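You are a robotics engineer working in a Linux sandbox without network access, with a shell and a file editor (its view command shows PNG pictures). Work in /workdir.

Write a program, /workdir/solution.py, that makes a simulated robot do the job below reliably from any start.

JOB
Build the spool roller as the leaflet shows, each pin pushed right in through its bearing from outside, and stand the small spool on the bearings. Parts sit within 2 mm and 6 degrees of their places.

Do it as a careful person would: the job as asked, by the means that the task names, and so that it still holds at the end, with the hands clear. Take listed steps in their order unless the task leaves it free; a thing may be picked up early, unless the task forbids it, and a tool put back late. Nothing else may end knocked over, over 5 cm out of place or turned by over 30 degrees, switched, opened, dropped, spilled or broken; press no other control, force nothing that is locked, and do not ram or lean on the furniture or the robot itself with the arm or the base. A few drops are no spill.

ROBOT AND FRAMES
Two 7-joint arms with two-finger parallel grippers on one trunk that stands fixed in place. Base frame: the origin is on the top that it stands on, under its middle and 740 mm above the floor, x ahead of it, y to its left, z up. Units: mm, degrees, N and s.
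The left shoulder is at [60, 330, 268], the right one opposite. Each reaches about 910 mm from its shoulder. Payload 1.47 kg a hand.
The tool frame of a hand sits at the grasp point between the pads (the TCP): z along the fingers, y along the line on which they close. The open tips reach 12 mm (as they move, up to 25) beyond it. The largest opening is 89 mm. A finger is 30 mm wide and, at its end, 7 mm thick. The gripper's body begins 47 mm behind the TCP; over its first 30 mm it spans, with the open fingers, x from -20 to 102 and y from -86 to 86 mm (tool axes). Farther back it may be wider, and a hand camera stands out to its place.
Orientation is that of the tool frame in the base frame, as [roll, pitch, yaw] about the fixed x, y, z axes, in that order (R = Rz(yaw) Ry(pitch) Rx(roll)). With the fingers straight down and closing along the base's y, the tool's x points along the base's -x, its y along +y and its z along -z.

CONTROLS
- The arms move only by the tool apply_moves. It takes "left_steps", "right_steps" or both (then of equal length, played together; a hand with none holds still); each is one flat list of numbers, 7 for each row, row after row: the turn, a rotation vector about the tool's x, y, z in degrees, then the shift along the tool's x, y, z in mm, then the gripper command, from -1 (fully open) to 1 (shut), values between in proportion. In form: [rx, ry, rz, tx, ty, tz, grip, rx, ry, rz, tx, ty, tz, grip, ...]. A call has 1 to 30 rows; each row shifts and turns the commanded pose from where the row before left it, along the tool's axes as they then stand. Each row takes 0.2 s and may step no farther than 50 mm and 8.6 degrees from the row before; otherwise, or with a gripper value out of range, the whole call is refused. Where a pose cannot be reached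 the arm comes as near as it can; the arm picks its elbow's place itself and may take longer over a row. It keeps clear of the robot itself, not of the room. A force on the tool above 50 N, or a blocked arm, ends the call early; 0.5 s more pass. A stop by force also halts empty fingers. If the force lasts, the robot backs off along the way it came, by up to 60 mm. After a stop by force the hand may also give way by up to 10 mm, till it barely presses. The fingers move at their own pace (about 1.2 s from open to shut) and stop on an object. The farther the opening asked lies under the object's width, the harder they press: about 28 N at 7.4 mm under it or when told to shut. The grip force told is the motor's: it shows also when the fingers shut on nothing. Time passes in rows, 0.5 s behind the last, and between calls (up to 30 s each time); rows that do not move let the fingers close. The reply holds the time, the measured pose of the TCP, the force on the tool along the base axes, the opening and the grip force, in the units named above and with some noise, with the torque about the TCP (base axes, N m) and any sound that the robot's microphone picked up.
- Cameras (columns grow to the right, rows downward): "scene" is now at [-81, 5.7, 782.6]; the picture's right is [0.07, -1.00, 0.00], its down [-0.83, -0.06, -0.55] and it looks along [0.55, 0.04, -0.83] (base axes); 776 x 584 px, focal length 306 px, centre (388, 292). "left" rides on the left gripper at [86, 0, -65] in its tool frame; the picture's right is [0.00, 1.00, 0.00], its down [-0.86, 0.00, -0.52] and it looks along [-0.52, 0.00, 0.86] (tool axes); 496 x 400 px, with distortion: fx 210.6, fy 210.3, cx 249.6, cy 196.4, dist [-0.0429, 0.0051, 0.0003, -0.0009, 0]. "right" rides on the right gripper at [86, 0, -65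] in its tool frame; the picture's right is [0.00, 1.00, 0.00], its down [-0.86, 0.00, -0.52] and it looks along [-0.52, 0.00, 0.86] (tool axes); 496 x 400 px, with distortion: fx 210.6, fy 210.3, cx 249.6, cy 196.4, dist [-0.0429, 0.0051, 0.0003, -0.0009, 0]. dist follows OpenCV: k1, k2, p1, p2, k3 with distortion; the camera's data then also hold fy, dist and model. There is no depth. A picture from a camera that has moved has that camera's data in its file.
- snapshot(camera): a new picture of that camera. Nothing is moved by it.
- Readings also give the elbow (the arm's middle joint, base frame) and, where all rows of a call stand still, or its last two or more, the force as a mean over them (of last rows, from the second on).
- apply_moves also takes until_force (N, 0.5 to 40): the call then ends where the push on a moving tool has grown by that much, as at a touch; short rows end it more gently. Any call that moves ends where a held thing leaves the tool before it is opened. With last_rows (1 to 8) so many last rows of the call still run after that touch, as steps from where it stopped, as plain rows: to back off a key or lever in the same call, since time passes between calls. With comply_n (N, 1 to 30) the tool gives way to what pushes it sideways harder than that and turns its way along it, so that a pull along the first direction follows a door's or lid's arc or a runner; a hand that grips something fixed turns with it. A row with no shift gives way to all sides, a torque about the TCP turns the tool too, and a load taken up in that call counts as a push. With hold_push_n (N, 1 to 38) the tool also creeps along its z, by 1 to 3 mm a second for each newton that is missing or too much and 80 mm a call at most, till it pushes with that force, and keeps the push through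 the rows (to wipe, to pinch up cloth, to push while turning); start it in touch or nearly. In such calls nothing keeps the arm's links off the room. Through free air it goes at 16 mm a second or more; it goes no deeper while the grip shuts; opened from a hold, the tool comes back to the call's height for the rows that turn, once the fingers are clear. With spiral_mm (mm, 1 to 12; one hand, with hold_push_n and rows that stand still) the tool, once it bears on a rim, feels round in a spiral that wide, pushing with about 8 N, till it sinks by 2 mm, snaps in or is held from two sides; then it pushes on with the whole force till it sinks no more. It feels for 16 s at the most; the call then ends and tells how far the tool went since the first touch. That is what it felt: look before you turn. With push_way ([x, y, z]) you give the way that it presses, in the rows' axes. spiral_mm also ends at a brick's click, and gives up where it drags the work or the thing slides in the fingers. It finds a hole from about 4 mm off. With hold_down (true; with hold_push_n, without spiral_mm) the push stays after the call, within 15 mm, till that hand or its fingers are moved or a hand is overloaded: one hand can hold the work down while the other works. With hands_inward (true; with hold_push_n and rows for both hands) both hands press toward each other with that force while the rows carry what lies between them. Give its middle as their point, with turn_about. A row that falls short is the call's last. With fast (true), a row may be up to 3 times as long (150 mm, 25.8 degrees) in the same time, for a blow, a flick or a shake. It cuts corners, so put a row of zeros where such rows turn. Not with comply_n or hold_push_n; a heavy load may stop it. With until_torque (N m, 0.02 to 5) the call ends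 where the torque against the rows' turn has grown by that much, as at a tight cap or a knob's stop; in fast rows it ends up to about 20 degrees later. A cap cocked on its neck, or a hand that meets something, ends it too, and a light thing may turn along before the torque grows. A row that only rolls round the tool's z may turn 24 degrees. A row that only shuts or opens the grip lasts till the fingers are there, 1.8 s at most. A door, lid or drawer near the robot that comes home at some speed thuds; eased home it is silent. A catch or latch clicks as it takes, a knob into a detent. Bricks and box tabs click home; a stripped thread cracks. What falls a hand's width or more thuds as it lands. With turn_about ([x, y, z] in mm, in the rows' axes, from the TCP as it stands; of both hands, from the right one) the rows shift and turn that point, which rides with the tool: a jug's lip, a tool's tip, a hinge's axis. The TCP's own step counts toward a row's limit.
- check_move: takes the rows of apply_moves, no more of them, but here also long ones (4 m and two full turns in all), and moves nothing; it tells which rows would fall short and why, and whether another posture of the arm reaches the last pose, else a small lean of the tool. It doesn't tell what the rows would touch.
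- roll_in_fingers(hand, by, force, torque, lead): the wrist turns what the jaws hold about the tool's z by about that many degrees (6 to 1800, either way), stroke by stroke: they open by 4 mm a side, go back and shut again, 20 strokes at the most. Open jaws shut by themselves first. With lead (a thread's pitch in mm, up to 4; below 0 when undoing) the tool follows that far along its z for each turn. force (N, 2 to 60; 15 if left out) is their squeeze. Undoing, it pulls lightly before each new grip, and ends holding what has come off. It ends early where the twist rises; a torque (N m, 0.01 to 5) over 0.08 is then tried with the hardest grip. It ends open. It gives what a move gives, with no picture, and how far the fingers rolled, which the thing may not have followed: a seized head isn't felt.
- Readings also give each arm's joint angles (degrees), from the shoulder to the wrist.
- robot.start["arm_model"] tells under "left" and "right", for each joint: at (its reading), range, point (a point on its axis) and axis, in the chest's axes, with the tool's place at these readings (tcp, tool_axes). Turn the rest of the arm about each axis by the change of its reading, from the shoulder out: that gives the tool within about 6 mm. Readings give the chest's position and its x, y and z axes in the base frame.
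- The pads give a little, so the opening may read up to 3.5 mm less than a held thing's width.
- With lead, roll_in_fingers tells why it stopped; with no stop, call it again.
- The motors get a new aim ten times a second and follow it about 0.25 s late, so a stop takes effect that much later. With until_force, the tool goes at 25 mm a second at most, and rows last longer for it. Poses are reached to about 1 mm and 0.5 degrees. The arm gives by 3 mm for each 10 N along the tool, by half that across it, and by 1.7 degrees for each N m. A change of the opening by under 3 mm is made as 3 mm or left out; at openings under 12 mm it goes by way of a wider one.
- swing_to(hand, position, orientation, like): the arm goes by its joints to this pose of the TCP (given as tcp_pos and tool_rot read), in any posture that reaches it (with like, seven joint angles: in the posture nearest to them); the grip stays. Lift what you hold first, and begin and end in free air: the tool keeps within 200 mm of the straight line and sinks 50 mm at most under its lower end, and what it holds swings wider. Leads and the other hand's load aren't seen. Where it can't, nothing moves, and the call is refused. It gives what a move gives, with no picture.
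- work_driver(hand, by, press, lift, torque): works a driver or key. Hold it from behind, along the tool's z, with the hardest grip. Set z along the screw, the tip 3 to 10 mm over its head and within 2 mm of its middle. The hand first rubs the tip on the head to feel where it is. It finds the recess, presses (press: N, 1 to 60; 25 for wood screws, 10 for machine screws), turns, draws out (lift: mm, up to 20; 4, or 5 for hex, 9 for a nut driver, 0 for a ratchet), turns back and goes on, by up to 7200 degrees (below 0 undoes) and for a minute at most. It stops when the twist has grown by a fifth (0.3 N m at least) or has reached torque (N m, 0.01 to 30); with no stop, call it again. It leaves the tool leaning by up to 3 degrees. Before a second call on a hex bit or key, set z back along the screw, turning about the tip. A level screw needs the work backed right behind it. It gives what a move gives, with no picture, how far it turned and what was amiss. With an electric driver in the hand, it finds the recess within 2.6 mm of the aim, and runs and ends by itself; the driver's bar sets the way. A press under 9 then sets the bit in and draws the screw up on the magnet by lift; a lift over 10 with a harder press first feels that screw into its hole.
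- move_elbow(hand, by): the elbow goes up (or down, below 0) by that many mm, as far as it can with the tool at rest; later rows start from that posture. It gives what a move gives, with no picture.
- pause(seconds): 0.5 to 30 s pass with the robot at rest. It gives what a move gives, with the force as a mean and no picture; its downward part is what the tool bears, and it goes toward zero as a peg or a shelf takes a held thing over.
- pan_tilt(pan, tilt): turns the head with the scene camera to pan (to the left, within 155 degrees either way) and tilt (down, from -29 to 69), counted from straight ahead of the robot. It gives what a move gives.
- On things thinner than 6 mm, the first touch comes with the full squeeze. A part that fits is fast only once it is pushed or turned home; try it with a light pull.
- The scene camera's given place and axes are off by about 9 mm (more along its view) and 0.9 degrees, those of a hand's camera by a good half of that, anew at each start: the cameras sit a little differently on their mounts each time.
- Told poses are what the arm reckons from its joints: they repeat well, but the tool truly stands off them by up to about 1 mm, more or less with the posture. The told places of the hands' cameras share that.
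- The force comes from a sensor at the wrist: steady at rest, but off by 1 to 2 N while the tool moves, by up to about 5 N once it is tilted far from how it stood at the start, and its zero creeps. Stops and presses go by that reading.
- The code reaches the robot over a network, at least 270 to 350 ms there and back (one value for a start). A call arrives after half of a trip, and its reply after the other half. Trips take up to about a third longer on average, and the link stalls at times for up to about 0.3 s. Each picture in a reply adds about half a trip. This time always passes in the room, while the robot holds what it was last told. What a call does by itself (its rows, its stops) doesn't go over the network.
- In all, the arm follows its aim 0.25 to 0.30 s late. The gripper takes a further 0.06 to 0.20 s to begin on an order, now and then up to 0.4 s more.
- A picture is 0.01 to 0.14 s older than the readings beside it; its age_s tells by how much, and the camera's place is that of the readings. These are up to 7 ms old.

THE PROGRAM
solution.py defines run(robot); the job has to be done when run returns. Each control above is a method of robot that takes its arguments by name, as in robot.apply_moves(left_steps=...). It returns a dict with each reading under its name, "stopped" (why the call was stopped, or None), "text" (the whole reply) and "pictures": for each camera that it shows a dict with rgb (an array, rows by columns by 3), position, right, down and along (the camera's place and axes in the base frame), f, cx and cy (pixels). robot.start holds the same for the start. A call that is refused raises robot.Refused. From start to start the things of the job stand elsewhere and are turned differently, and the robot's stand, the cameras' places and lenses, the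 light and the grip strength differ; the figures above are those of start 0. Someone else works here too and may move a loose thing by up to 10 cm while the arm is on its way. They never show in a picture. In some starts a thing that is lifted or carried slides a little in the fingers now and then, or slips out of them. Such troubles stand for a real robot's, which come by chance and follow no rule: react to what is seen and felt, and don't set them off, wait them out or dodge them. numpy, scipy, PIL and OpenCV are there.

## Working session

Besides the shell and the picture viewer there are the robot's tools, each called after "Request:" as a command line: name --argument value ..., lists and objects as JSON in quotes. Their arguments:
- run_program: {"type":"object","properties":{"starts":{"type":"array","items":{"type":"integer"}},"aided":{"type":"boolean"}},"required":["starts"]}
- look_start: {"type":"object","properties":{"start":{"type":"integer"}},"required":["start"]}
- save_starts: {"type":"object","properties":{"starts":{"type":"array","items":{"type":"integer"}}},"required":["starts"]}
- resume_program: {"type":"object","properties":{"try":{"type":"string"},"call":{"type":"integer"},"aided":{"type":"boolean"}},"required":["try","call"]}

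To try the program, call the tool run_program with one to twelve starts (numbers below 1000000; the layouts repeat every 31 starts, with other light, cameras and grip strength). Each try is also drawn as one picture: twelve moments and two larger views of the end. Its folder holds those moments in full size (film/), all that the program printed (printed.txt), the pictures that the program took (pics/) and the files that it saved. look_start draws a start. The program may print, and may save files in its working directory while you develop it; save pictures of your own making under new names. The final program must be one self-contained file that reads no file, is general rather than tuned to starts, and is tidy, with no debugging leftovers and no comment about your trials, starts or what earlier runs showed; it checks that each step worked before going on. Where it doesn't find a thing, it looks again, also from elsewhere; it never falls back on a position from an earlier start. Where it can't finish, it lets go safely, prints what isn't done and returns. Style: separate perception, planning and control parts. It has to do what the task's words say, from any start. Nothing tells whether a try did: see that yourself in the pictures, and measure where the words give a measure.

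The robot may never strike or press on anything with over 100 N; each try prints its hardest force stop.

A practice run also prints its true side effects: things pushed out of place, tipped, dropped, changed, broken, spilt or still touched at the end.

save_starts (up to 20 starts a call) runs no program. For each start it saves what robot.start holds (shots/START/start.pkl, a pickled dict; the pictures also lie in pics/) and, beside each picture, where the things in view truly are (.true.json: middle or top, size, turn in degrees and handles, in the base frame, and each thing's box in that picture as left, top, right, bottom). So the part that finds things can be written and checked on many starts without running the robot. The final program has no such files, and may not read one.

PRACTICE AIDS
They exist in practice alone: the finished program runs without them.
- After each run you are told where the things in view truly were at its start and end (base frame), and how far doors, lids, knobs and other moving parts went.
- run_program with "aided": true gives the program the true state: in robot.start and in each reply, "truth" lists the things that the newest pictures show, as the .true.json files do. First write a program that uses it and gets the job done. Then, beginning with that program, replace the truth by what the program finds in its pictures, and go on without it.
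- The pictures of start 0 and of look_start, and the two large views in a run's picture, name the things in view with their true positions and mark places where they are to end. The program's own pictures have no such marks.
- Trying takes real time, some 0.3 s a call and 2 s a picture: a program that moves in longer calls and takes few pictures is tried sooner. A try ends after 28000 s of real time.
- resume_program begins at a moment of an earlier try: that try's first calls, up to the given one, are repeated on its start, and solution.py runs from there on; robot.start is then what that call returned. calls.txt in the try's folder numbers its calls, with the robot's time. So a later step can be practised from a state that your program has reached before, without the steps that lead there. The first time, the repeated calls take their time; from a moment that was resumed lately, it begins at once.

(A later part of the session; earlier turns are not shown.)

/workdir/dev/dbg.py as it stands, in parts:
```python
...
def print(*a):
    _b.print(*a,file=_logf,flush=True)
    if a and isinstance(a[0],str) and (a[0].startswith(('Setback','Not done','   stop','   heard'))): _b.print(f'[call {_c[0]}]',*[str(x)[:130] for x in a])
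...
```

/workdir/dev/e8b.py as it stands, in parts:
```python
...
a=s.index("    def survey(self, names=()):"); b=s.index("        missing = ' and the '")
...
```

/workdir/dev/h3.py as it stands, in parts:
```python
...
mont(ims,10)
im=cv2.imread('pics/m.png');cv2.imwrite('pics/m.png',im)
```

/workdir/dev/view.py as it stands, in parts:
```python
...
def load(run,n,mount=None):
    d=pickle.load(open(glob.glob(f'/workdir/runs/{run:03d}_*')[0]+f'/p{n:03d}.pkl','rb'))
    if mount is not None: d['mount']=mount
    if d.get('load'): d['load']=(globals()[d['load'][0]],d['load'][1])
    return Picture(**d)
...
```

Request:
run_program --starts '[217,218,219,220,221,222,223,224,225,226,227,228]'

```text
start 217: the program ran to its end; ended at 851 s after 500 calls; force stops 0; side effects: none; picture: runs/063_start217/film.png
truly, at the start (base frame, mm): roller base middle [445.0, 103.0, 22.0], turned 48.0 degrees; skate bearing middle [144.0, -148.0, 21.0], turned 51.0 degrees; axle pin middle [217.0, -208.0, 11.0], turned 51.0 degrees; skate bearing middle [179.0, -104.0, 21.0], turned 51.0 degrees; axle pin middle [253.0, -164.0, 11.0], turned 51.0 degrees; skate bearing middle [214.0, -61.0, 21.0], turned 51.0 degrees; axle pin middle [280.0, -114.0, 11.0], turned 51.0 degrees; skate bearing middle [250.0, -17.0, 21.0], turned 51.0 degrees; axle pin middle [316.0, -71.0, 11.0], turned 51.0 degrees; small spool middle [659.0, 259.0, 76.0], turned 21.0 degrees; leaflet middle [223.0, 274.0, 133.0], turned 51.0 degrees; small spool tray middle [659.0, 259.0, 8.0], turned 21.0 degrees; roller parts tray middle [235.0, -114.0, 9.0], turned 51.0 degrees
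truly, at the end (base frame, mm): roller base middle [444.0, 23.0, 22.0], turned 17.0 degrees; skate bearing middle [476.0, 54.0, 26.0], turned -163.0 degrees; axle pin middle [397.0, 39.0, 26.0], turned 17.0 degrees; skate bearing middle [488.0, 14.0, 26.0], turned -164.0 degrees; axle pin middle [413.0, -16.0, 26.0], turned -163.0 degrees; skate bearing middle [399.0, 31.0, 26.0], turned 17.0 degrees; axle pin middle [490.0, 7.0, 26.0], turned 16.0 degrees; skate bearing middle [411.0, -8.0, 25.0], turned 16.0 degrees; axle pin middle [474.0, 61.0, 26.0], turned -163.0 degrees; small spool middle [444.0, 22.0, 96.0], turned 16.0 degrees; small spool tray middle [657.0, 259.0, 8.0], turned 21.0 degrees; leaflet middle [223.0, 274.0, 133.0], turned 51.0 degrees

start 218: the program ran to its end; ended at 837 s after 511 calls; force stops 0; side effects: none; picture: runs/063_start218/film.png
truly, at the start (base frame, mm): roller base middle [468.0, 77.0, 22.0], turned 19.0 degrees; skate bearing middle [139.0, -165.0, 21.0], turned 45.0 degrees; axle pin middle [206.0, -233.0, 11.0], turned 45.0 degrees; skate bearing middle [178.0, -126.0, 21.0], turned 45.0 degrees; axle pin middle [245.0, -193.0, 11.0], turned 45.0 degrees; skate bearing middle [218.0, -86.0, 21.0], turned 45.0 degrees; axle pin middle [278.0, -146.0, 11.0], turned 45.0 degrees; skate bearing middle [257.0, -47.0, 21.0], turned 45.0 degrees; axle pin middle [317.0, -107.0, 11.0], turned 45.0 degrees; small spool middle [632.0, 303.0, 76.0], turned 53.0 degrees; leaflet middle [234.0, 261.0, 133.0], turned 43.0 degrees; roller parts tray middle [233.0, -141.0, 9.0], turned 45.0 degrees
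truly, at the end (base frame, mm): roller base middle [468.0, 53.0, 22.0], turned -3.0 degrees; axle pin middle [430.0, 84.0, 26.0], turned -3.0 degrees; skate bearing middle [507.0, 30.0, 25.0], turned 177.0 degrees; axle pin middle [427.0, 27.0, 26.0], turned -3.0 degrees; skate bearing middle [427.0, 35.0, 25.0], turned -3.0 degrees; axle pin middle [507.0, 23.0, 26.0], turned -3.0 degrees; small spool middle [468.0, 54.0, 96.0], turned -3.0 degrees; small spool tray middle [632.0, 304.0, 8.0], turned 53.0 degrees; leaflet middle [234.0, 261.0, 133.0], turned 43.0 degrees

start 219: the program ran to its end; ended at 869 s after 491 calls; force stops 0; side effects: none; picture: runs/063_start219/film.png
truly, at the start (base frame, mm): roller base middle [499.0, 46.0, 22.0], turned 98.0 degrees; skate bearing middle [424.0, -319.0, 21.0], turned 100.0 degrees; axle pin middle [517.0, -302.0, 11.0], turned 100.0 degrees; skate bearing middle [414.0, -264.0, 21.0], turned 100.0 degrees; axle pin middle [507.0, -247.0, 11.0], turned 100.0 degrees; skate bearing middle [404.0, -209.0, 21.0], turned 100.0 degrees; axle pin middle [487.0, -194.0, 11.0], turned 100.0 degrees; skate bearing middle [394.0, -154.0, 21.0], turned 100.0 degrees; axle pin middle [477.0, -138.0, 11.0], turned 100.0 degrees; small spool middle [452.0, 358.0, 76.0], turned 89.0 degrees; leaflet middle [203.0, 36.0, 133.0], turned 95.0 degrees; roller parts tray middle [458.0, -227.0, 9.0], turned 100.0 degrees; small spool tray middle [452.0, 358.0, 8.0], turned 89.0 degrees
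truly, at the end (base frame, mm): roller base middle [498.0, 44.0, 22.0], turned -180.0 degrees; skate bearing middle [538.0, 64.0, 26.0], turned -180.0 degrees; axle pin middle [458.0, 15.0, 26.0], turned -180.0 degrees; skate bearing middle [538.0, 23.0, 26.0], turned -180.0 degrees; axle pin middle [538.0, 15.0, 26.0], turned -180.0 degrees; skate bearing middle [458.0, 65.0, 26.0], turned 0.0 degrees; axle pin middle [458.0, 73.0, 26.0], turned -180.0 degrees; skate bearing middle [458.0, 23.0, 26.0], turned 0.0 degrees; axle pin middle [538.0, 72.0, 26.0], turned -180.0 degrees; small spool middle [498.0, 44.0, 96.0], turned 0.0 degrees; small spool tray middle [452.0, 358.0, 8.0], turned 89.0 degrees; roller parts tray middle [458.0, -227.0, 9.0], turned 100.0 degrees

start 220: the program ran to its end; ended at 903 s after 519 calls; force stops 0; side effects: none; picture: runs/063_start220/film.png
truly, at the start (base frame, mm): roller base middle [446.0, 80.0, 22.0], turned 87.0 degrees; skate bearing middle [398.0, -295.0, 21.0], turned 88.0 degrees; axle pin middle [493.0, -298.0, 11.0], turned 88.0 degrees; skate bearing middle [400.0, -239.0, 21.0], turned 88.0 degrees; axle pin middle [495.0, -243.0, 11.0], turned 88.0 degrees; skate bearing middle [403.0, -183.0, 21.0], turned 88.0 degrees; axle pin middle [488.0, -186.0, 11.0], turned 88.0 degrees; skate bearing middle [405.0, -127.0, 21.0], turned 88.0 degrees; axle pin middle [490.0, -130.0, 11.0], turned 88.0 degrees; small spool middle [483.0, 303.0, 76.0], turned 120.0 degrees; leaflet middle [217.0, 31.0, 133.0], turned 91.0 degrees; roller parts tray middle [451.0, -213.0, 9.0], turned 88.0 degrees; small spool tray middle [483.0, 303.0, 8.0], turned 120.0 degrees
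truly, at the end (base frame, mm): roller base middle [416.0, 53.0, 22.0], turned 13.0 degrees; skate bearing middle [450.0, 82.0, 26.0], turned -167.0 degrees; axle pin middle [384.0, 16.0, 26.0], turned -167.0 degrees; skate bearing middle [460.0, 42.0, 26.0], turned -167.0 degrees; axle pin middle [462.0, 34.0, 26.0], turned -167.0 degrees; axle pin middle [371.0, 71.0, 26.0], turned -167.0 degrees; skate bearing middle [382.0, 23.0, 25.0], turned 13.0 degrees; axle pin middle [449.0, 89.0, 26.0], turned -167.0 degrees; small spool middle [416.0, 52.0, 96.0], turned 13.0 degrees; small spool tray middle [485.0, 304.0, 8.0], turned 121.0 degrees; roller parts tray middle [451.0, -213.0, 9.0], turned 88.0 degrees
Setback: the pin is not where it was.

start 221: the program ran to its end; ended at 1078 s after 630 calls; force stops 0; side effects: none; picture: runs/063_start221/film.png
truly, at the start (base frame, mm): roller base middle [494.0, 28.0, 22.0], turned 119.0 degrees; skate bearing middle [401.0, -303.0, 21.0], turned 93.0 degrees; axle pin middle [496.0, -299.0, 11.0], turned 93.0 degrees; skate bearing middle [399.0, -248.0, 21.0], turned 93.0 degrees; axle pin middle [493.0, -243.0, 11.0], turned 93.0 degrees; skate bearing middle [396.0, -192.0, 21.0], turned 93.0 degrees; axle pin middle [481.0, -187.0, 11.0], turned 93.0 degrees; skate bearing middle [393.0, -136.0, 21.0], turned 93.0 degrees; axle pin middle [478.0, -131.0, 11.0], turned 93.0 degrees; small spool middle [500.0, 346.0, 76.0], turned 64.0 degrees; leaflet middle [189.0, 26.0, 133.0], turned 83.0 degrees; roller parts tray middle [447.0, -217.0, 9.0], turned 93.0 degrees; small spool tray middle [500.0, 346.0, 8.0], turned 64.0 degrees
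truly, at the end (base frame, mm): roller base middle [495.0, 41.0, 22.0], turned 180.0 degrees; skate bearing middle [535.0, 62.0, 25.0], turned 180.0 degrees; axle pin middle [454.0, 12.0, 26.0], turned 180.0 degrees; skate bearing middle [535.0, 21.0, 25.0], turned 180.0 degrees; axle pin middle [535.0, 13.0, 26.0], turned 180.0 degrees; skate bearing middle [455.0, 63.0, 26.0], turned -1.0 degrees; axle pin middle [455.0, 70.0, 26.0], turned 180.0 degrees; skate bearing middle [455.0, 20.0, 26.0], turned 0.0 degrees; axle pin middle [535.0, 69.0, 26.0], turned 180.0 degrees; small spool middle [495.0, 41.0, 96.0], turned 0.0 degrees; small spool tray middle [499.0, 346.0, 8.0], turned 64.0 degrees; roller parts tray middle [447.0, -217.0, 9.0], turned 93.0 degrees; leaflet middle [189.0, 26.0, 133.0], turned 83.0 degrees
Setback: the pin is not where it was.
Setback: the left arm did not swing through: stopped (left hand): the held thing left the tool; the commanded pose is now the measured one.

start 222: the program ran to its end; ended at 901 s after 525 calls; force stops 0; side effects: none; picture: runs/063_start222/film.png
truly, at the start (base frame, mm): roller base middle [472.0, -70.0, 22.0], turned 87.0 degrees; skate bearing middle [400.0, -406.0, 21.0], turned 90.0 degrees; axle pin middle [495.0, -406.0, 11.0], turned 90.0 degrees; skate bearing middle [399.0, -350.0, 21.0], turned 90.0 degrees; axle pin middle [494.0, -350.0, 11.0], turned 90.0 degrees; skate bearing middle [399.0, -294.0, 21.0], turned 90.0 degrees; axle pin middle [484.0, -294.0, 11.0], turned 90.0 degrees; skate bearing middle [398.0, -238.0, 21.0], turned 90.0 degrees; axle pin middle [483.0, -238.0, 11.0], turned 90.0 degrees; small spool middle [474.0, 215.0, 76.0], turned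 54.0 degrees; leaflet middle [181.0, -31.0, 133.0], turned 90.0 degrees; roller parts tray middle [449.0, -322.0, 9.0], turned 90.0 degrees; small spool tray middle [474.0, 215.0, 8.0], turned 54.0 degrees
truly, at the end (base frame, mm): roller base middle [500.0, -101.0, 22.0], turned -136.0 degrees; skate bearing middle [486.0, -144.0, 25.0], turned -135.0 degrees; axle pin middle [510.0, -53.0, 26.0], turned 44.0 degrees; skate bearing middle [457.0, -114.0, 26.0], turned -136.0 degrees; axle pin middle [452.0, -109.0, 26.0], turned 44.0 degrees; skate bearing middle [543.0, -88.0, 25.0], turned -136.0 degrees; axle pin middle [492.0, -150.0, 26.0], turned 44.0 degrees; skate bearing middle [515.0, -58.0, 25.0], turned -136.0 degrees; axle pin middle [549.0, -93.0, 26.0], turned 44.0 degrees; small spool middle [501.0, -101.0, 96.0], turned 44.0 degrees; roller parts tray middle [448.0, -322.0, 9.0], turned 90.0 degrees; small spool tray middle [472.0, 216.0, 8.0], turned 54.0 degrees

start 223: the program ran to its end; ended at 825 s after 478 calls; force stops 1, the hardest at 50 N; side effects: none; picture: runs/063_start223/film.png
truly, at the start (base frame, mm): roller base middle [443.0, 53.0, 22.0], turned 61.0 degrees; skate bearing middle [147.0, -137.0, 21.0], turned 46.0 degrees; axle pin middle [215.0, -203.0, 11.0], turned 46.0 degrees; skate bearing middle [186.0, -97.0, 21.0], turned 46.0 degrees; axle pin middle [254.0, -163.0, 11.0], turned 46.0 degrees; skate bearing middle [225.0, -57.0, 21.0], turned 46.0 degrees; axle pin middle [286.0, -116.0, 11.0], turned 46.0 degrees; skate bearing middle [264.0, -16.0, 21.0], turned 46.0 degrees; axle pin middle [325.0, -75.0, 11.0], turned 46.0 degrees; small spool middle [638.0, 256.0,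 76.0], turned 59.0 degrees; leaflet middle [233.0, 262.0, 133.0], turned 46.0 degrees; roller parts tray middle [242.0, -111.0, 9.0], turned 46.0 degrees; small spool tray middle [638.0, 256.0, 8.0], turned 59.0 degrees
truly, at the end (base frame, mm): roller base middle [446.0, 49.0, 22.0], turned 15.0 degrees; skate bearing middle [479.0, 80.0, 26.0], turned -165.0 degrees; axle pin middle [400.0, 66.0, 26.0], turned 15.0 degrees; skate bearing middle [490.0, 40.0, 25.0], turned -165.0 degrees; axle pin middle [415.0, 11.0, 26.0], turned -165.0 degrees; skate bearing middle [402.0, 58.0, 26.0], turned 15.0 degrees; axle pin middle [492.0, 33.0, 26.0], turned 15.0 degrees; skate bearing middle [413.0, 19.0, 25.0], turned 15.0 degrees; axle pin middle [477.0, 87.0, 26.0], turned -165.0 degrees; small spool middle [446.0, 48.0, 96.0], turned 16.0 degrees; small spool tray middle [638.0, 256.0, 8.0], turned 59.0 degrees; leaflet middle [233.0, 262.0, 133.0], turned 46.0 degrees

start 224: the program ran to its end; ended at 1024 s after 571 calls; force stops 1, the hardest at 50 N; side effects: none; picture: runs/063_start224/film.png
truly, at the start (base frame, mm): roller base middle [466.0, 51.0, 22.0], turned 88.0 degrees; skate bearing middle [396.0, -304.0, 21.0], turned 88.0 degrees; axle pin middle [491.0, -306.0, 11.0], turned 88.0 degrees; skate bearing middle [397.0, -248.0, 21.0], turned 88.0 degrees; axle pin middle [492.0, -250.0, 11.0], turned 88.0 degrees; skate bearing middle [399.0, -192.0, 21.0], turned 88.0 degrees; axle pin middle [484.0, -194.0, 11.0], turned 88.0 degrees; skate bearing middle [401.0, -136.0, 21.0], turned 88.0 degrees; axle pin middle [486.0, -138.0, 11.0], turned 88.0 degrees; small spool middle [491.0, 305.0, 76.0], turned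 100.0 degrees; roller parts tray middle [448.0, -221.0, 9.0], turned 88.0 degrees; small spool tray middle [491.0, 305.0, 8.0], turned 100.0 degrees; leaflet middle [209.0, 50.0, 133.0], turned 89.0 degrees
truly, at the end (base frame, mm): roller base middle [427.0, 7.0, 22.0], turned -166.0 degrees; skate bearing middle [394.0, -23.0, 26.0], turned -166.0 degrees; axle pin middle [459.0, 44.0, 26.0], turned 14.0 degrees; skate bearing middle [383.0, 17.0, 26.0], turned -166.0 degrees; axle pin middle [381.0, 25.0, 26.0], turned 14.0 degrees; skate bearing middle [471.0, -4.0, 26.0], turned -166.0 degrees; axle pin middle [395.0, -31.0, 26.0], turned -166.0 degrees; skate bearing middle [461.0, 37.0, 25.0], turned -166.0 degrees; axle pin middle [473.0, -11.0, 26.0], turned 14.0 degrees; small spool middle [428.0, 6.0, 96.0], turned 14.0 degrees; small spool tray middle [490.0, 305.0, 8.0], turned 100.0 degrees; roller parts tray middle [448.0, -221.0, 9.0], turned 88.0 degrees; leaflet middle [209.0, 50.0, 133.0], turned 89.0 degrees
Setback: the left hand did not get there: stopped in row 1 (left hand): the held thing left the tool; the commanded pose is now the measured one.

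start 225: the program ran to its end; ended at 1301 s after 733 calls; force stops 0; side effects: none; picture: runs/063_start225/film.png
truly, at the start (base frame, mm): roller base middle [472.0, 69.0, 22.0], turned 111.0 degrees; skate bearing middle [391.0, -278.0, 21.0], turned 85.0 degrees; axle pin middle [486.0, -286.0, 11.0], turned 85.0 degrees; skate bearing middle [396.0, -222.0, 21.0], turned 85.0 degrees; axle pin middle [490.0, -230.0, 11.0], turned 85.0 degrees; skate bearing middle [400.0, -166.0, 21.0], turned 85.0 degrees; axle pin middle [485.0, -173.0, 11.0], turned 85.0 degrees; skate bearing middle [405.0, -110.0, 21.0], turned 85.0 degrees; axle pin middle [490.0, -117.0, 11.0], turned 85.0 degrees; small spool middle [503.0, 298.0, 76.0], turned 61.0 degrees; leaflet middle [196.0, 25.0, 133.0], turned 91.0 degrees; roller parts tray middle [448.0, -198.0, 9.0], turned 85.0 degrees; small spool tray middle [503.0, 298.0, 8.0], turned 61.0 degrees
truly, at the end (base frame, mm): roller base middle [446.0, 34.0, 22.0], turned 29.0 degrees; skate bearing middle [471.0, 72.0, 26.0], turned 29.0 degrees; axle pin middle [425.0, -11.0, 26.0], turned -151.0 degrees; skate bearing middle [491.0, 36.0, 25.0], turned 29.0 degrees; axle pin middle [494.0, 29.0, 26.0], turned -151.0 degrees; skate bearing middle [400.0, 34.0, 26.0], turned 29.0 degrees; axle pin middle [396.0, 40.0, 26.0], turned -151.0 degrees; skate bearing middle [421.0, -4.0, 26.0], turned 29.0 degrees; axle pin middle [467.0, 79.0, 26.0], turned -151.0 degrees; small spool middle [446.0, 34.0, 96.0], turned 29.0 degrees; small spool tray middle [503.0, 298.0, 8.0], turned 61.0 degrees; roller parts tray middle [448.0, -198.0, 9.0], turned 85.0 degrees
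Setback: the right hand did not get there: stopped in row 5 (right hand): the held thing left the tool; the commanded pose is now the measured one.
Setback: the right arm did not swing through: stopped (right hand): the held thing left the tool; the commanded pose is now the measured one.
Setback: the right arm did not swing through: stopped (right hand): the held thing left the tool; the commanded pose is now the measured one.

start 226: the program ran to its end; ended at 845 s after 477 calls; force stops 0; side effects: none; picture: runs/063_start226/film.png
truly, at the start (base frame, mm): roller base middle [411.0, 70.0, 22.0], turned 68.0 degrees; skate bearing middle [144.0, -151.0, 21.0], turned 38.0 degrees; axle pin middle [203.0, -226.0, 11.0], turned 38.0 degrees; skate bearing middle [188.0, -117.0, 21.0], turned 38.0 degrees; axle pin middle [247.0, -192.0, 11.0], turned 38.0 degrees; skate bearing middle [232.0, -82.0, 21.0], turned 38.0 degrees; axle pin middle [284.0, -149.0, 11.0], turned 38.0 degrees; skate bearing middle [276.0, -48.0, 21.0], turned 38.0 degrees; axle pin middle [329.0, -115.0, 11.0], turned 38.0 degrees; small spool middle [661.0, 231.0, 76.0], turned 35.0 degrees; leaflet middle [274.0, 238.0, 133.0], turned 78.0 degrees; roller parts tray middle [241.0, -139.0, 9.0], turned 38.0 degrees
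truly, at the end (base frame, mm): roller base middle [440.0, 43.0, 22.0], turned 3.0 degrees; skate bearing middle [478.0, 65.0, 26.0], turned -177.0 degrees; axle pin middle [398.0, 70.0, 26.0], turned 3.0 degrees; skate bearing middle [481.0, 24.0, 26.0], turned -177.0 degrees; axle pin middle [478.0, 73.0, 26.0], turned 3.0 degrees; axle pin middle [401.0, 13.0, 26.0], turned 3.0 degrees; skate bearing middle [401.0, 20.0, 26.0], turned 3.0 degrees; axle pin middle [481.0, 16.0, 26.0], turned 3.0 degrees; small spool middle [440.0, 44.0, 96.0], turned 2.0 degrees; leaflet middle [274.0, 238.0, 133.0], turned 78.0 degrees; small spool tray middle [662.0, 231.0, 8.0], turned 35.0 degrees

start 227: the program ran to its end; ended at 971 s after 547 calls; force stops 1, the hardest at 50 N; side effects: none; picture: runs/063_start227/film.png
truly, at the start (base frame, mm): roller base middle [454.0, 76.0, 22.0], turned 75.0 degrees; skate bearing middle [156.0, -134.0, 21.0], turned 50.0 degrees; axle pin middle [228.0, -196.0, 11.0], turned 50.0 degrees; skate bearing middle [192.0, -92.0, 21.0], turned 50.0 degrees; axle pin middle [265.0, -153.0, 11.0], turned 50.0 degrees; skate bearing middle [229.0, -49.0, 21.0], turned 50.0 degrees; axle pin middle [293.0, -104.0, 11.0], turned 50.0 degrees; skate bearing middle [265.0, -6.0, 21.0], turned 50.0 degrees; axle pin middle [330.0, -62.0, 11.0], turned 50.0 degrees; small spool middle [607.0, 245.0, 76.0], turned 31.0 degrees; leaflet middle [254.0, 271.0, 133.0], turned 48.0 degrees; roller parts tray middle [249.0, -103.0, 9.0], turned 50.0 degrees; small spool tray middle [607.0, 245.0, 8.0], turned 31.0 degrees
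truly, at the end (base frame, mm): roller base middle [424.0, 56.0, 22.0], turned -1.0 degrees; skate bearing middle [464.0, 76.0, 26.0], turned 179.0 degrees; axle pin middle [384.0, 86.0, 26.0], turned 179.0 degrees; skate bearing middle [463.0, 35.0, 25.0], turned 179.0 degrees; axle pin middle [383.0, 28.0, 26.0], turned 179.0 degrees; axle pin middle [463.0, 27.0, 26.0], turned -1.0 degrees; skate bearing middle [383.0, 36.0, 26.0], turned -1.0 degrees; axle pin middle [464.0, 84.0, 26.0], turned 179.0 degrees; small spool middle [424.0, 56.0, 96.0], turned -1.0 degrees; small spool tray middle [606.0, 246.0, 8.0], turned 31.0 degrees; leaflet middle [254.0, 271.0, 133.0], turned 48.0 degrees
Setback: the left arm did not swing through: stopped (left hand): the held thing left the tool; the commanded pose is now the measured one.
Setback: the spool does not come down onto the bearings.

start 228: the program ran to its end; ended at 158 s after 75 calls; force stops 0; side effects: none; picture: runs/063_start228/film.png
truly, at the start (base frame, mm): skate bearing middle [139.0, -165.0, 21.0], turned 45.0 degrees; axle pin middle [206.0, -233.0, 11.0], turned 45.0 degrees; skate bearing middle [178.0, -126.0, 21.0], turned 45.0 degrees; axle pin middle [245.0, -193.0, 11.0], turned 45.0 degrees; skate bearing middle [218.0, -86.0, 21.0], turned 45.0 degrees; axle pin middle [278.0, -146.0, 11.0], turned 45.0 degrees; skate bearing middle [257.0, -47.0, 21.0], turned 45.0 degrees; axle pin middle [318.0, -107.0, 11.0], turned 45.0 degrees; small spool middle [617.0, 252.0, 76.0], turned 67.0 degrees; leaflet middle [507.0, -38.0, 76.0], turned 136.0 degrees; small spool tray middle [617.0, 252.0, 8.0], turned 67.0 degrees; roller parts tray middle [233.0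, -141.0, 9.0], turned 45.0 degrees
truly, at the end (base frame, mm): skate bearing middle [139.0, -165.0, 21.0], turned 45.0 degrees; axle pin middle [206.0, -233.0, 11.0], turned 45.0 degrees; skate bearing middle [178.0, -126.0, 21.0], turned 45.0 degrees; axle pin middle [245.0, -193.0, 11.0], turned 45.0 degrees; skate bearing middle [218.0, -86.0, 21.0], turned 45.0 degrees; axle pin middle [278.0, -146.0, 11.0], turned 45.0 degrees; skate bearing middle [257.0, -47.0, 21.0], turned 45.0 degrees; axle pin middle [318.0, -107.0, 11.0], turned 45.0 degrees; small spool middle [617.0, 252.0, 76.0], turned 67.0 degrees; small spool tray middle [617.0, 252.0, 8.0], turned 67.0 degrees
Setback: no camera shows the base.
Setback: no camera shows the base.
Not done: the base could not be found. 4 bearings, 4 pins and the spool are not in place.
```

```bash
cd /workdir && python - <<'EOF'
import numpy as np, cv2
R={217:((444,23,17),[(476,54,26,-163),(488,14,26,-164),(399,31,26,17),(411,-8,25,16)],[(397,39,26,17),(413,-16,26,-163),(490,7,26,16),(474,61,26,-163)],(444,22,96,16)),
218:((468,53,-3),[(507,30,25,177),(427,35,25,-3)],[(430,84,26,-3),(427,27,26,-3),(507,23,26,-3)],(468,54,96,-3)),
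219:((498,44,-180),[(538,64,26,180),(538,23,26,180),(458,65,26,0),(458,23,26,0)],[(458,15,26,180),(538,15,26,180),(458,73,26,180),(538,72,26,180)],(498,44,96,0)),
220:((416,53,13),[(450,82,26,-167),(460,42,26,-167),(382,23,25,13)],[(384,16,26,-167),(462,34,26,-167),(371,71,26,-167),(449,89,26,-167)],(416,52,96,13)),
221:((495,41,180),[(535,62,25,180),(535,21,25,180),(455,63,26,-1),(455,20,26,0)],[(454,12,26,180),(535,13,26,180),(455,70,26,180),(535,69,26,180)],(495,41,96,0)),
222:((500,-101,-136),[(486,-144,25,-135),(457,-114,26,-136),(543,-88,25,-136),(515,-58,25,-136)],[(510,-53,26,44),(452,-109,26,44),(492,-150,26,44),(549,-93,26,44)],(501,-101,96,44)),
223:((446,49,15),[(479,80,26,-165),(490,40,25,-165),(402,58,26,15),(413,19,25,15)],[(400,66,26,15),(415,11,26,-165),(492,33,26,15),(477,87,26,-165)],(446,48,96,16)),
224:((427,7,-166),[(394,-23,26,-166),(383,17,26,-166),(471,-4,26,-166),(461,37,25,-166)],[(459,44,26,14),(381,25,26,14),(395,-31,26,-166),(473,-11,26,14)],(428,6,96,14)),
225:((446,34,29),[(471,72,26,29),(491,36,25,29),(400,34,26,29),(421,-4,26,29)],[(425,-11,26,-151),(494,29,26,-151),(396,40,26,-151),(467,79,26,-151)],(446,34,96,29)),
226:((440,43,3),[(478,65,26,-177),(481,24,26,-177),(401,20,26,3)],[(398,70,26,3),(478,73,26,3),(401,13,26,3),(481,16,26,3)],(440,44,96,2)),
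227:((424,56,-1),[(464,76,26,179),(463,35,25,179),(383,36,26,-1)],[(384,86,26,179),(383,28,26,179),(463,27,26,-1),(464,84,26,179)],(424,56,96,-1))}
for n,(b,B,P,S) in R.items():
    c,s=np.cos(np.radians(b[2])),np.sin(np.radians(b[2]))
    def off(p,goal):
        x,y=p[0]-b[0],p[1]-b[1]; return np.linalg.norm(np.array([abs(c*x+s*y),abs(-s*x+c*y),p[2]])-goal)
    ang=max(abs((p[3]-b[2]+90)%180-90) for p in B+P+[S])
    print(n,f'bearings({len(B)}) {max(off(p,(40,21,26)) for p in B):.1f}  pins({len(P)}) {max(off(p,(40,28,26)) for p in P):.1f}  spool {off(S,(0,0,96.4)):.1f}  angle {ang}')
ims=[]
for n in range(217,229):
    im=cv2.imread(f'runs/063_start{n}/film.png'); h=im.shape[0]; im=im[600:1000]; im=cv2.resize(im,None,fx=0.62,fy=0.62,interpolation=cv2.INTER_AREA); cv2.putText(im,str(n),(2,22),0,0.7,(0,0,255),2); ims.append(im)
cv2.imwrite('pics/m.png',np.vstack([np.hstack(ims[i:i+2]) for i in range(0,12,2)]))
EOF
```

```text
217 bearings(4) 1.5  pins(4) 1.1  spool 1.1  angle 1
218 bearings(2) 1.3  pins(3) 1.1  spool 1.1  angle 0
219 bearings(4) 1.0  pins(4) 1.0  spool 0.4  angle 0
220 bearings(3) 1.2  pins(4) 1.0  spool 1.1  angle 0
221 bearings(4) 1.4  pins(4) 1.4  spool 0.4  angle 1
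222 bearings(4) 1.3  pins(4) 1.7  spool 1.1  angle 1
223 bearings(4) 1.4  pins(4) 0.7  spool 1.1  angle 1
224 bearings(4) 1.0  pins(4) 1.2  spool 1.5  angle 0
225 bearings(4) 1.4  pins(4) 1.7  spool 0.4  angle 0
226 bearings(3) 1.4  pins(4) 1.3  spool 1.1  angle 1
227 bearings(3) 1.4  pins(4) 1.4  spool 0.4  angle 0
```

View /workdir/pics/m.png

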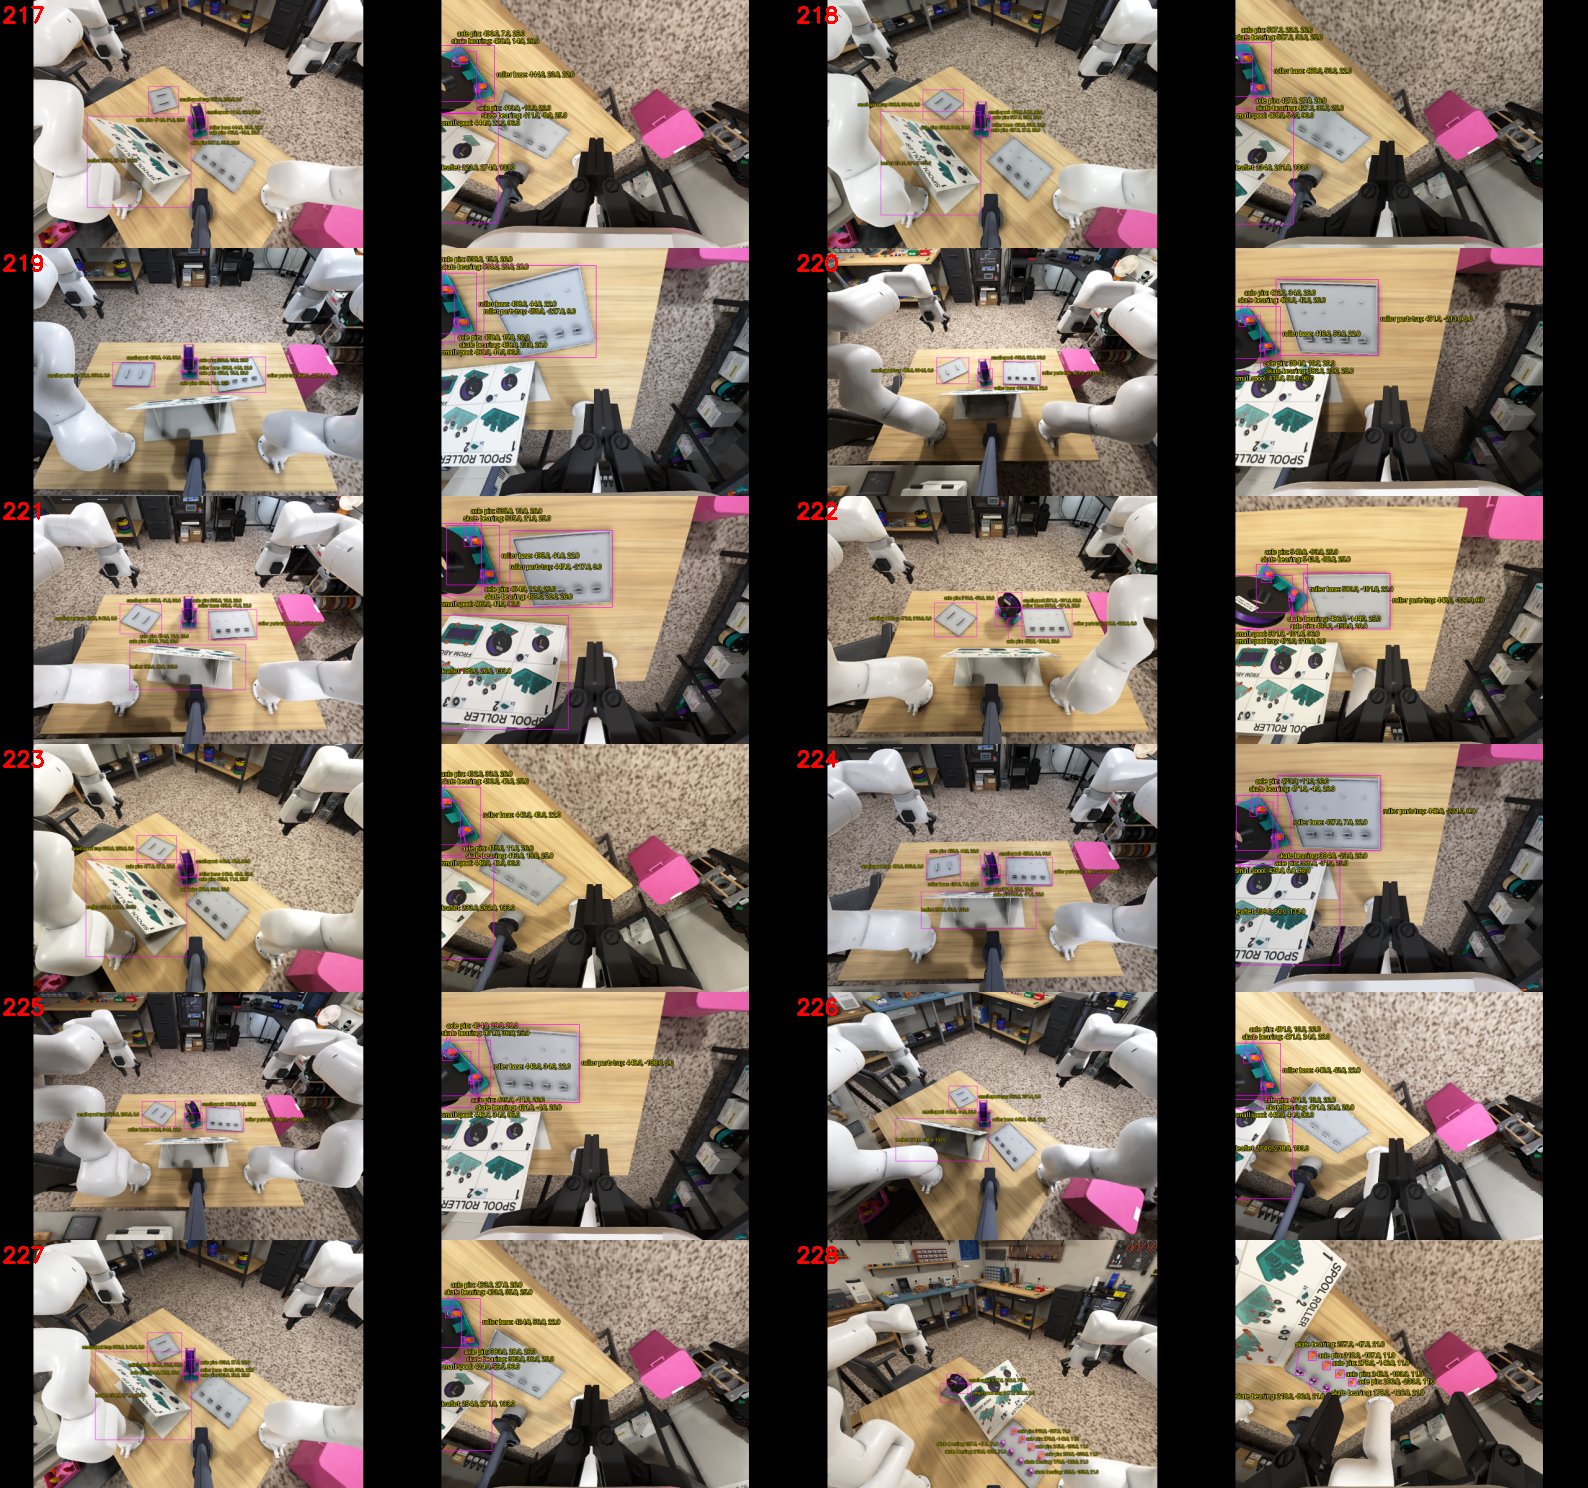

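```bash
cd /workdir && python - <<'EOF'
import os,cv2,numpy as np,json
ims=[]
for n in (218,220,226,227):
    d=f'runs/063_start{n}/pics/'
    fs=sorted([f for f in os.listdir(d) if f.endswith('png') and 'scene' not in f],key=lambda f:int(f.split('_')[0]))
    hs=[(f,json.load(open(d+f[:-3]+'json'))['position'][2]) for f in fs]
    f=[f for f,z in hs if abs(z-180)<2.5][-1]
    print(n,f,[(a.split('.')[0],int(z)) for a,z in hs[-8:]])
    im=cv2.imread(d+f)[15:235,140:370]; im=cv2.resize(im,(400,383),interpolation=cv2.INTER_CUBIC); cv2.putText(im,f'{n} {f}',(5,20),0,0.6,(0,0,255),2); ims.append(im)
top=np.hstack(ims)
film=cv2.imread('runs/063_start227/film.png')[:600]; film=cv2.resize(film,(1600,750))
cv2.imwrite('pics/m.png',np.vstack([top,film]))
EOF
cmp solution.py bak/solution_063.py && echo "solution.py is the tested build"; grep -n "#" solution.py | grep -v "=====\|-----" | cut -c1-150 | grep -i "start \|trial\|run \|earlier\|debug\|tried" 
```

```text
218 521_right.png [('453_right', 265), ('461_left', 119), ('486_left', 161), ('494_left', 111), ('521_right', 180), ('526_left', 286), ('551_left', 254), ('560_left', 287)]
220 539_right.png [('475_right', 265), ('483_left', 120), ('502_left', 160), ('510_left', 112), ('539_right', 179), ('544_left', 286), ('561_left', 253), ('570_left', 287)]
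226 493_right.png [('428_right', 265), ('436_left', 119), ('460_left', 160), ('467_left', 110), ('493_right', 180), ('498_left', 287), ('518_left', 253), ('528_left', 287)]
227 551_right.png [('513_left', 161), ('521_left', 110), ('551_right', 179), ('556_left', 287), ('559_left', 285), ('577_left', 254), ('591_left', 252), ('601_left', 291)]
solution.py is the tested build
1021:# A way through free air: the lifts at its start and its end, the joints above its end, and the room that it has.
```

View /workdir/pics/m.png

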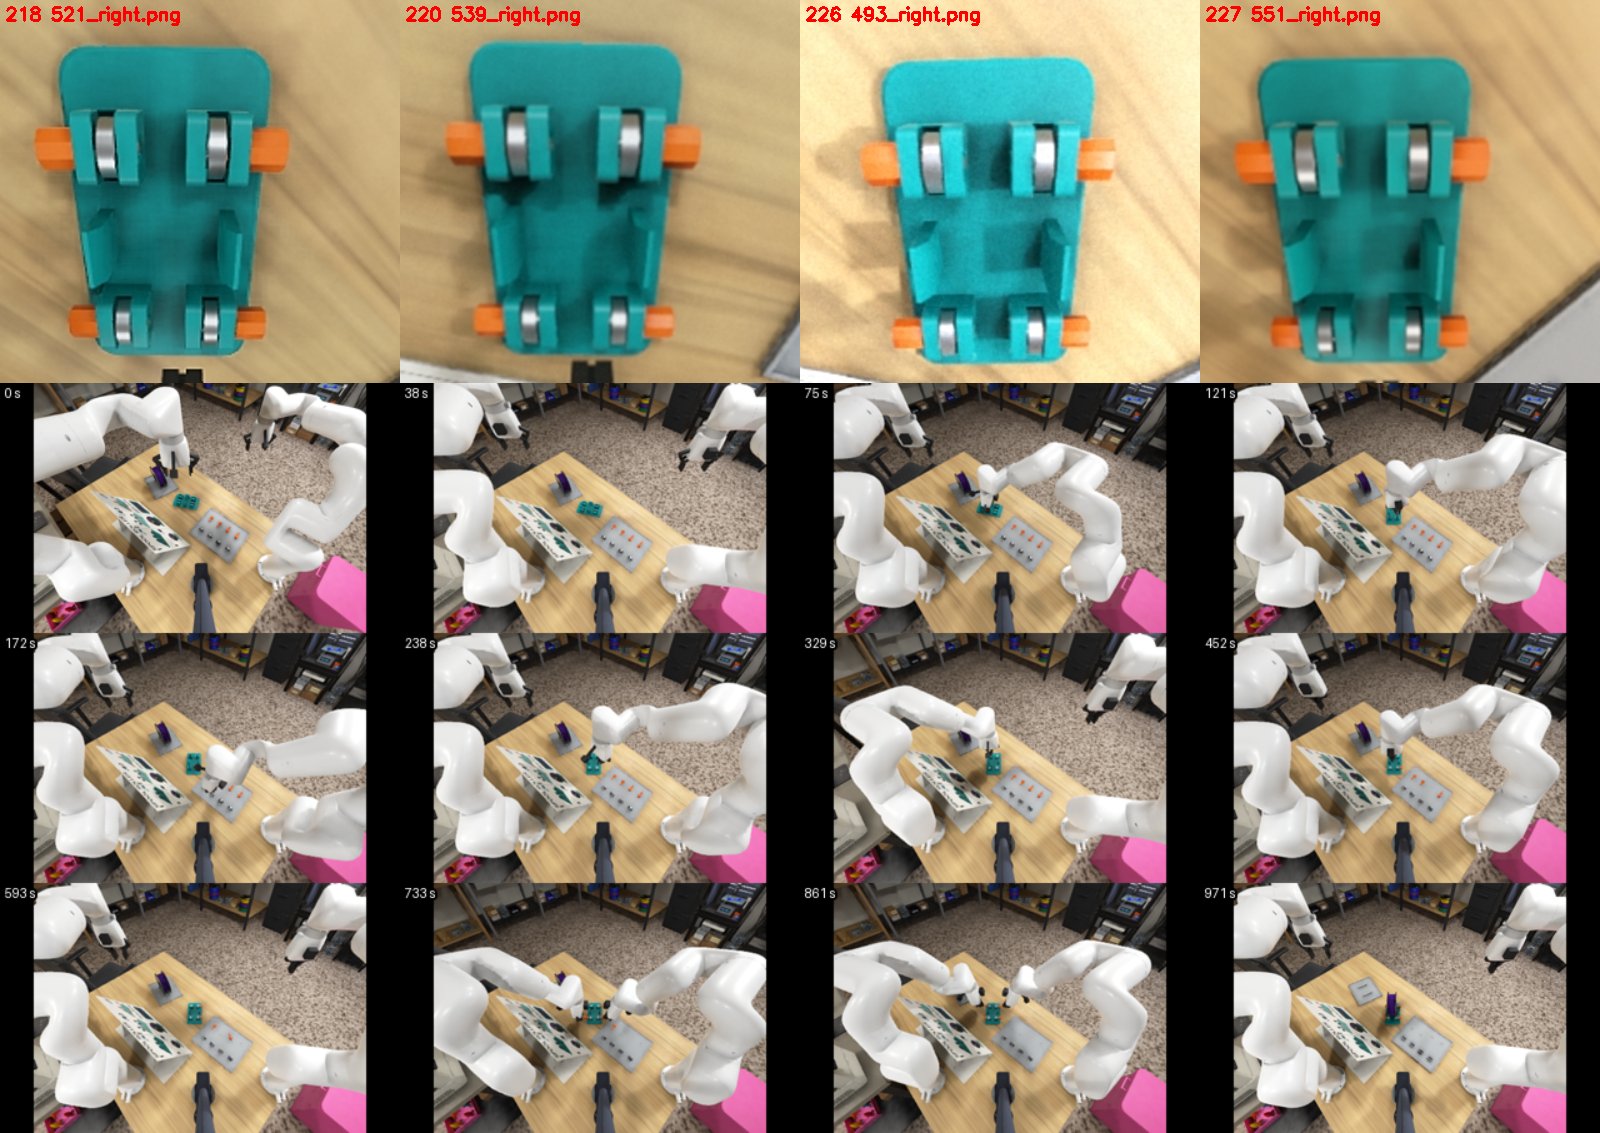

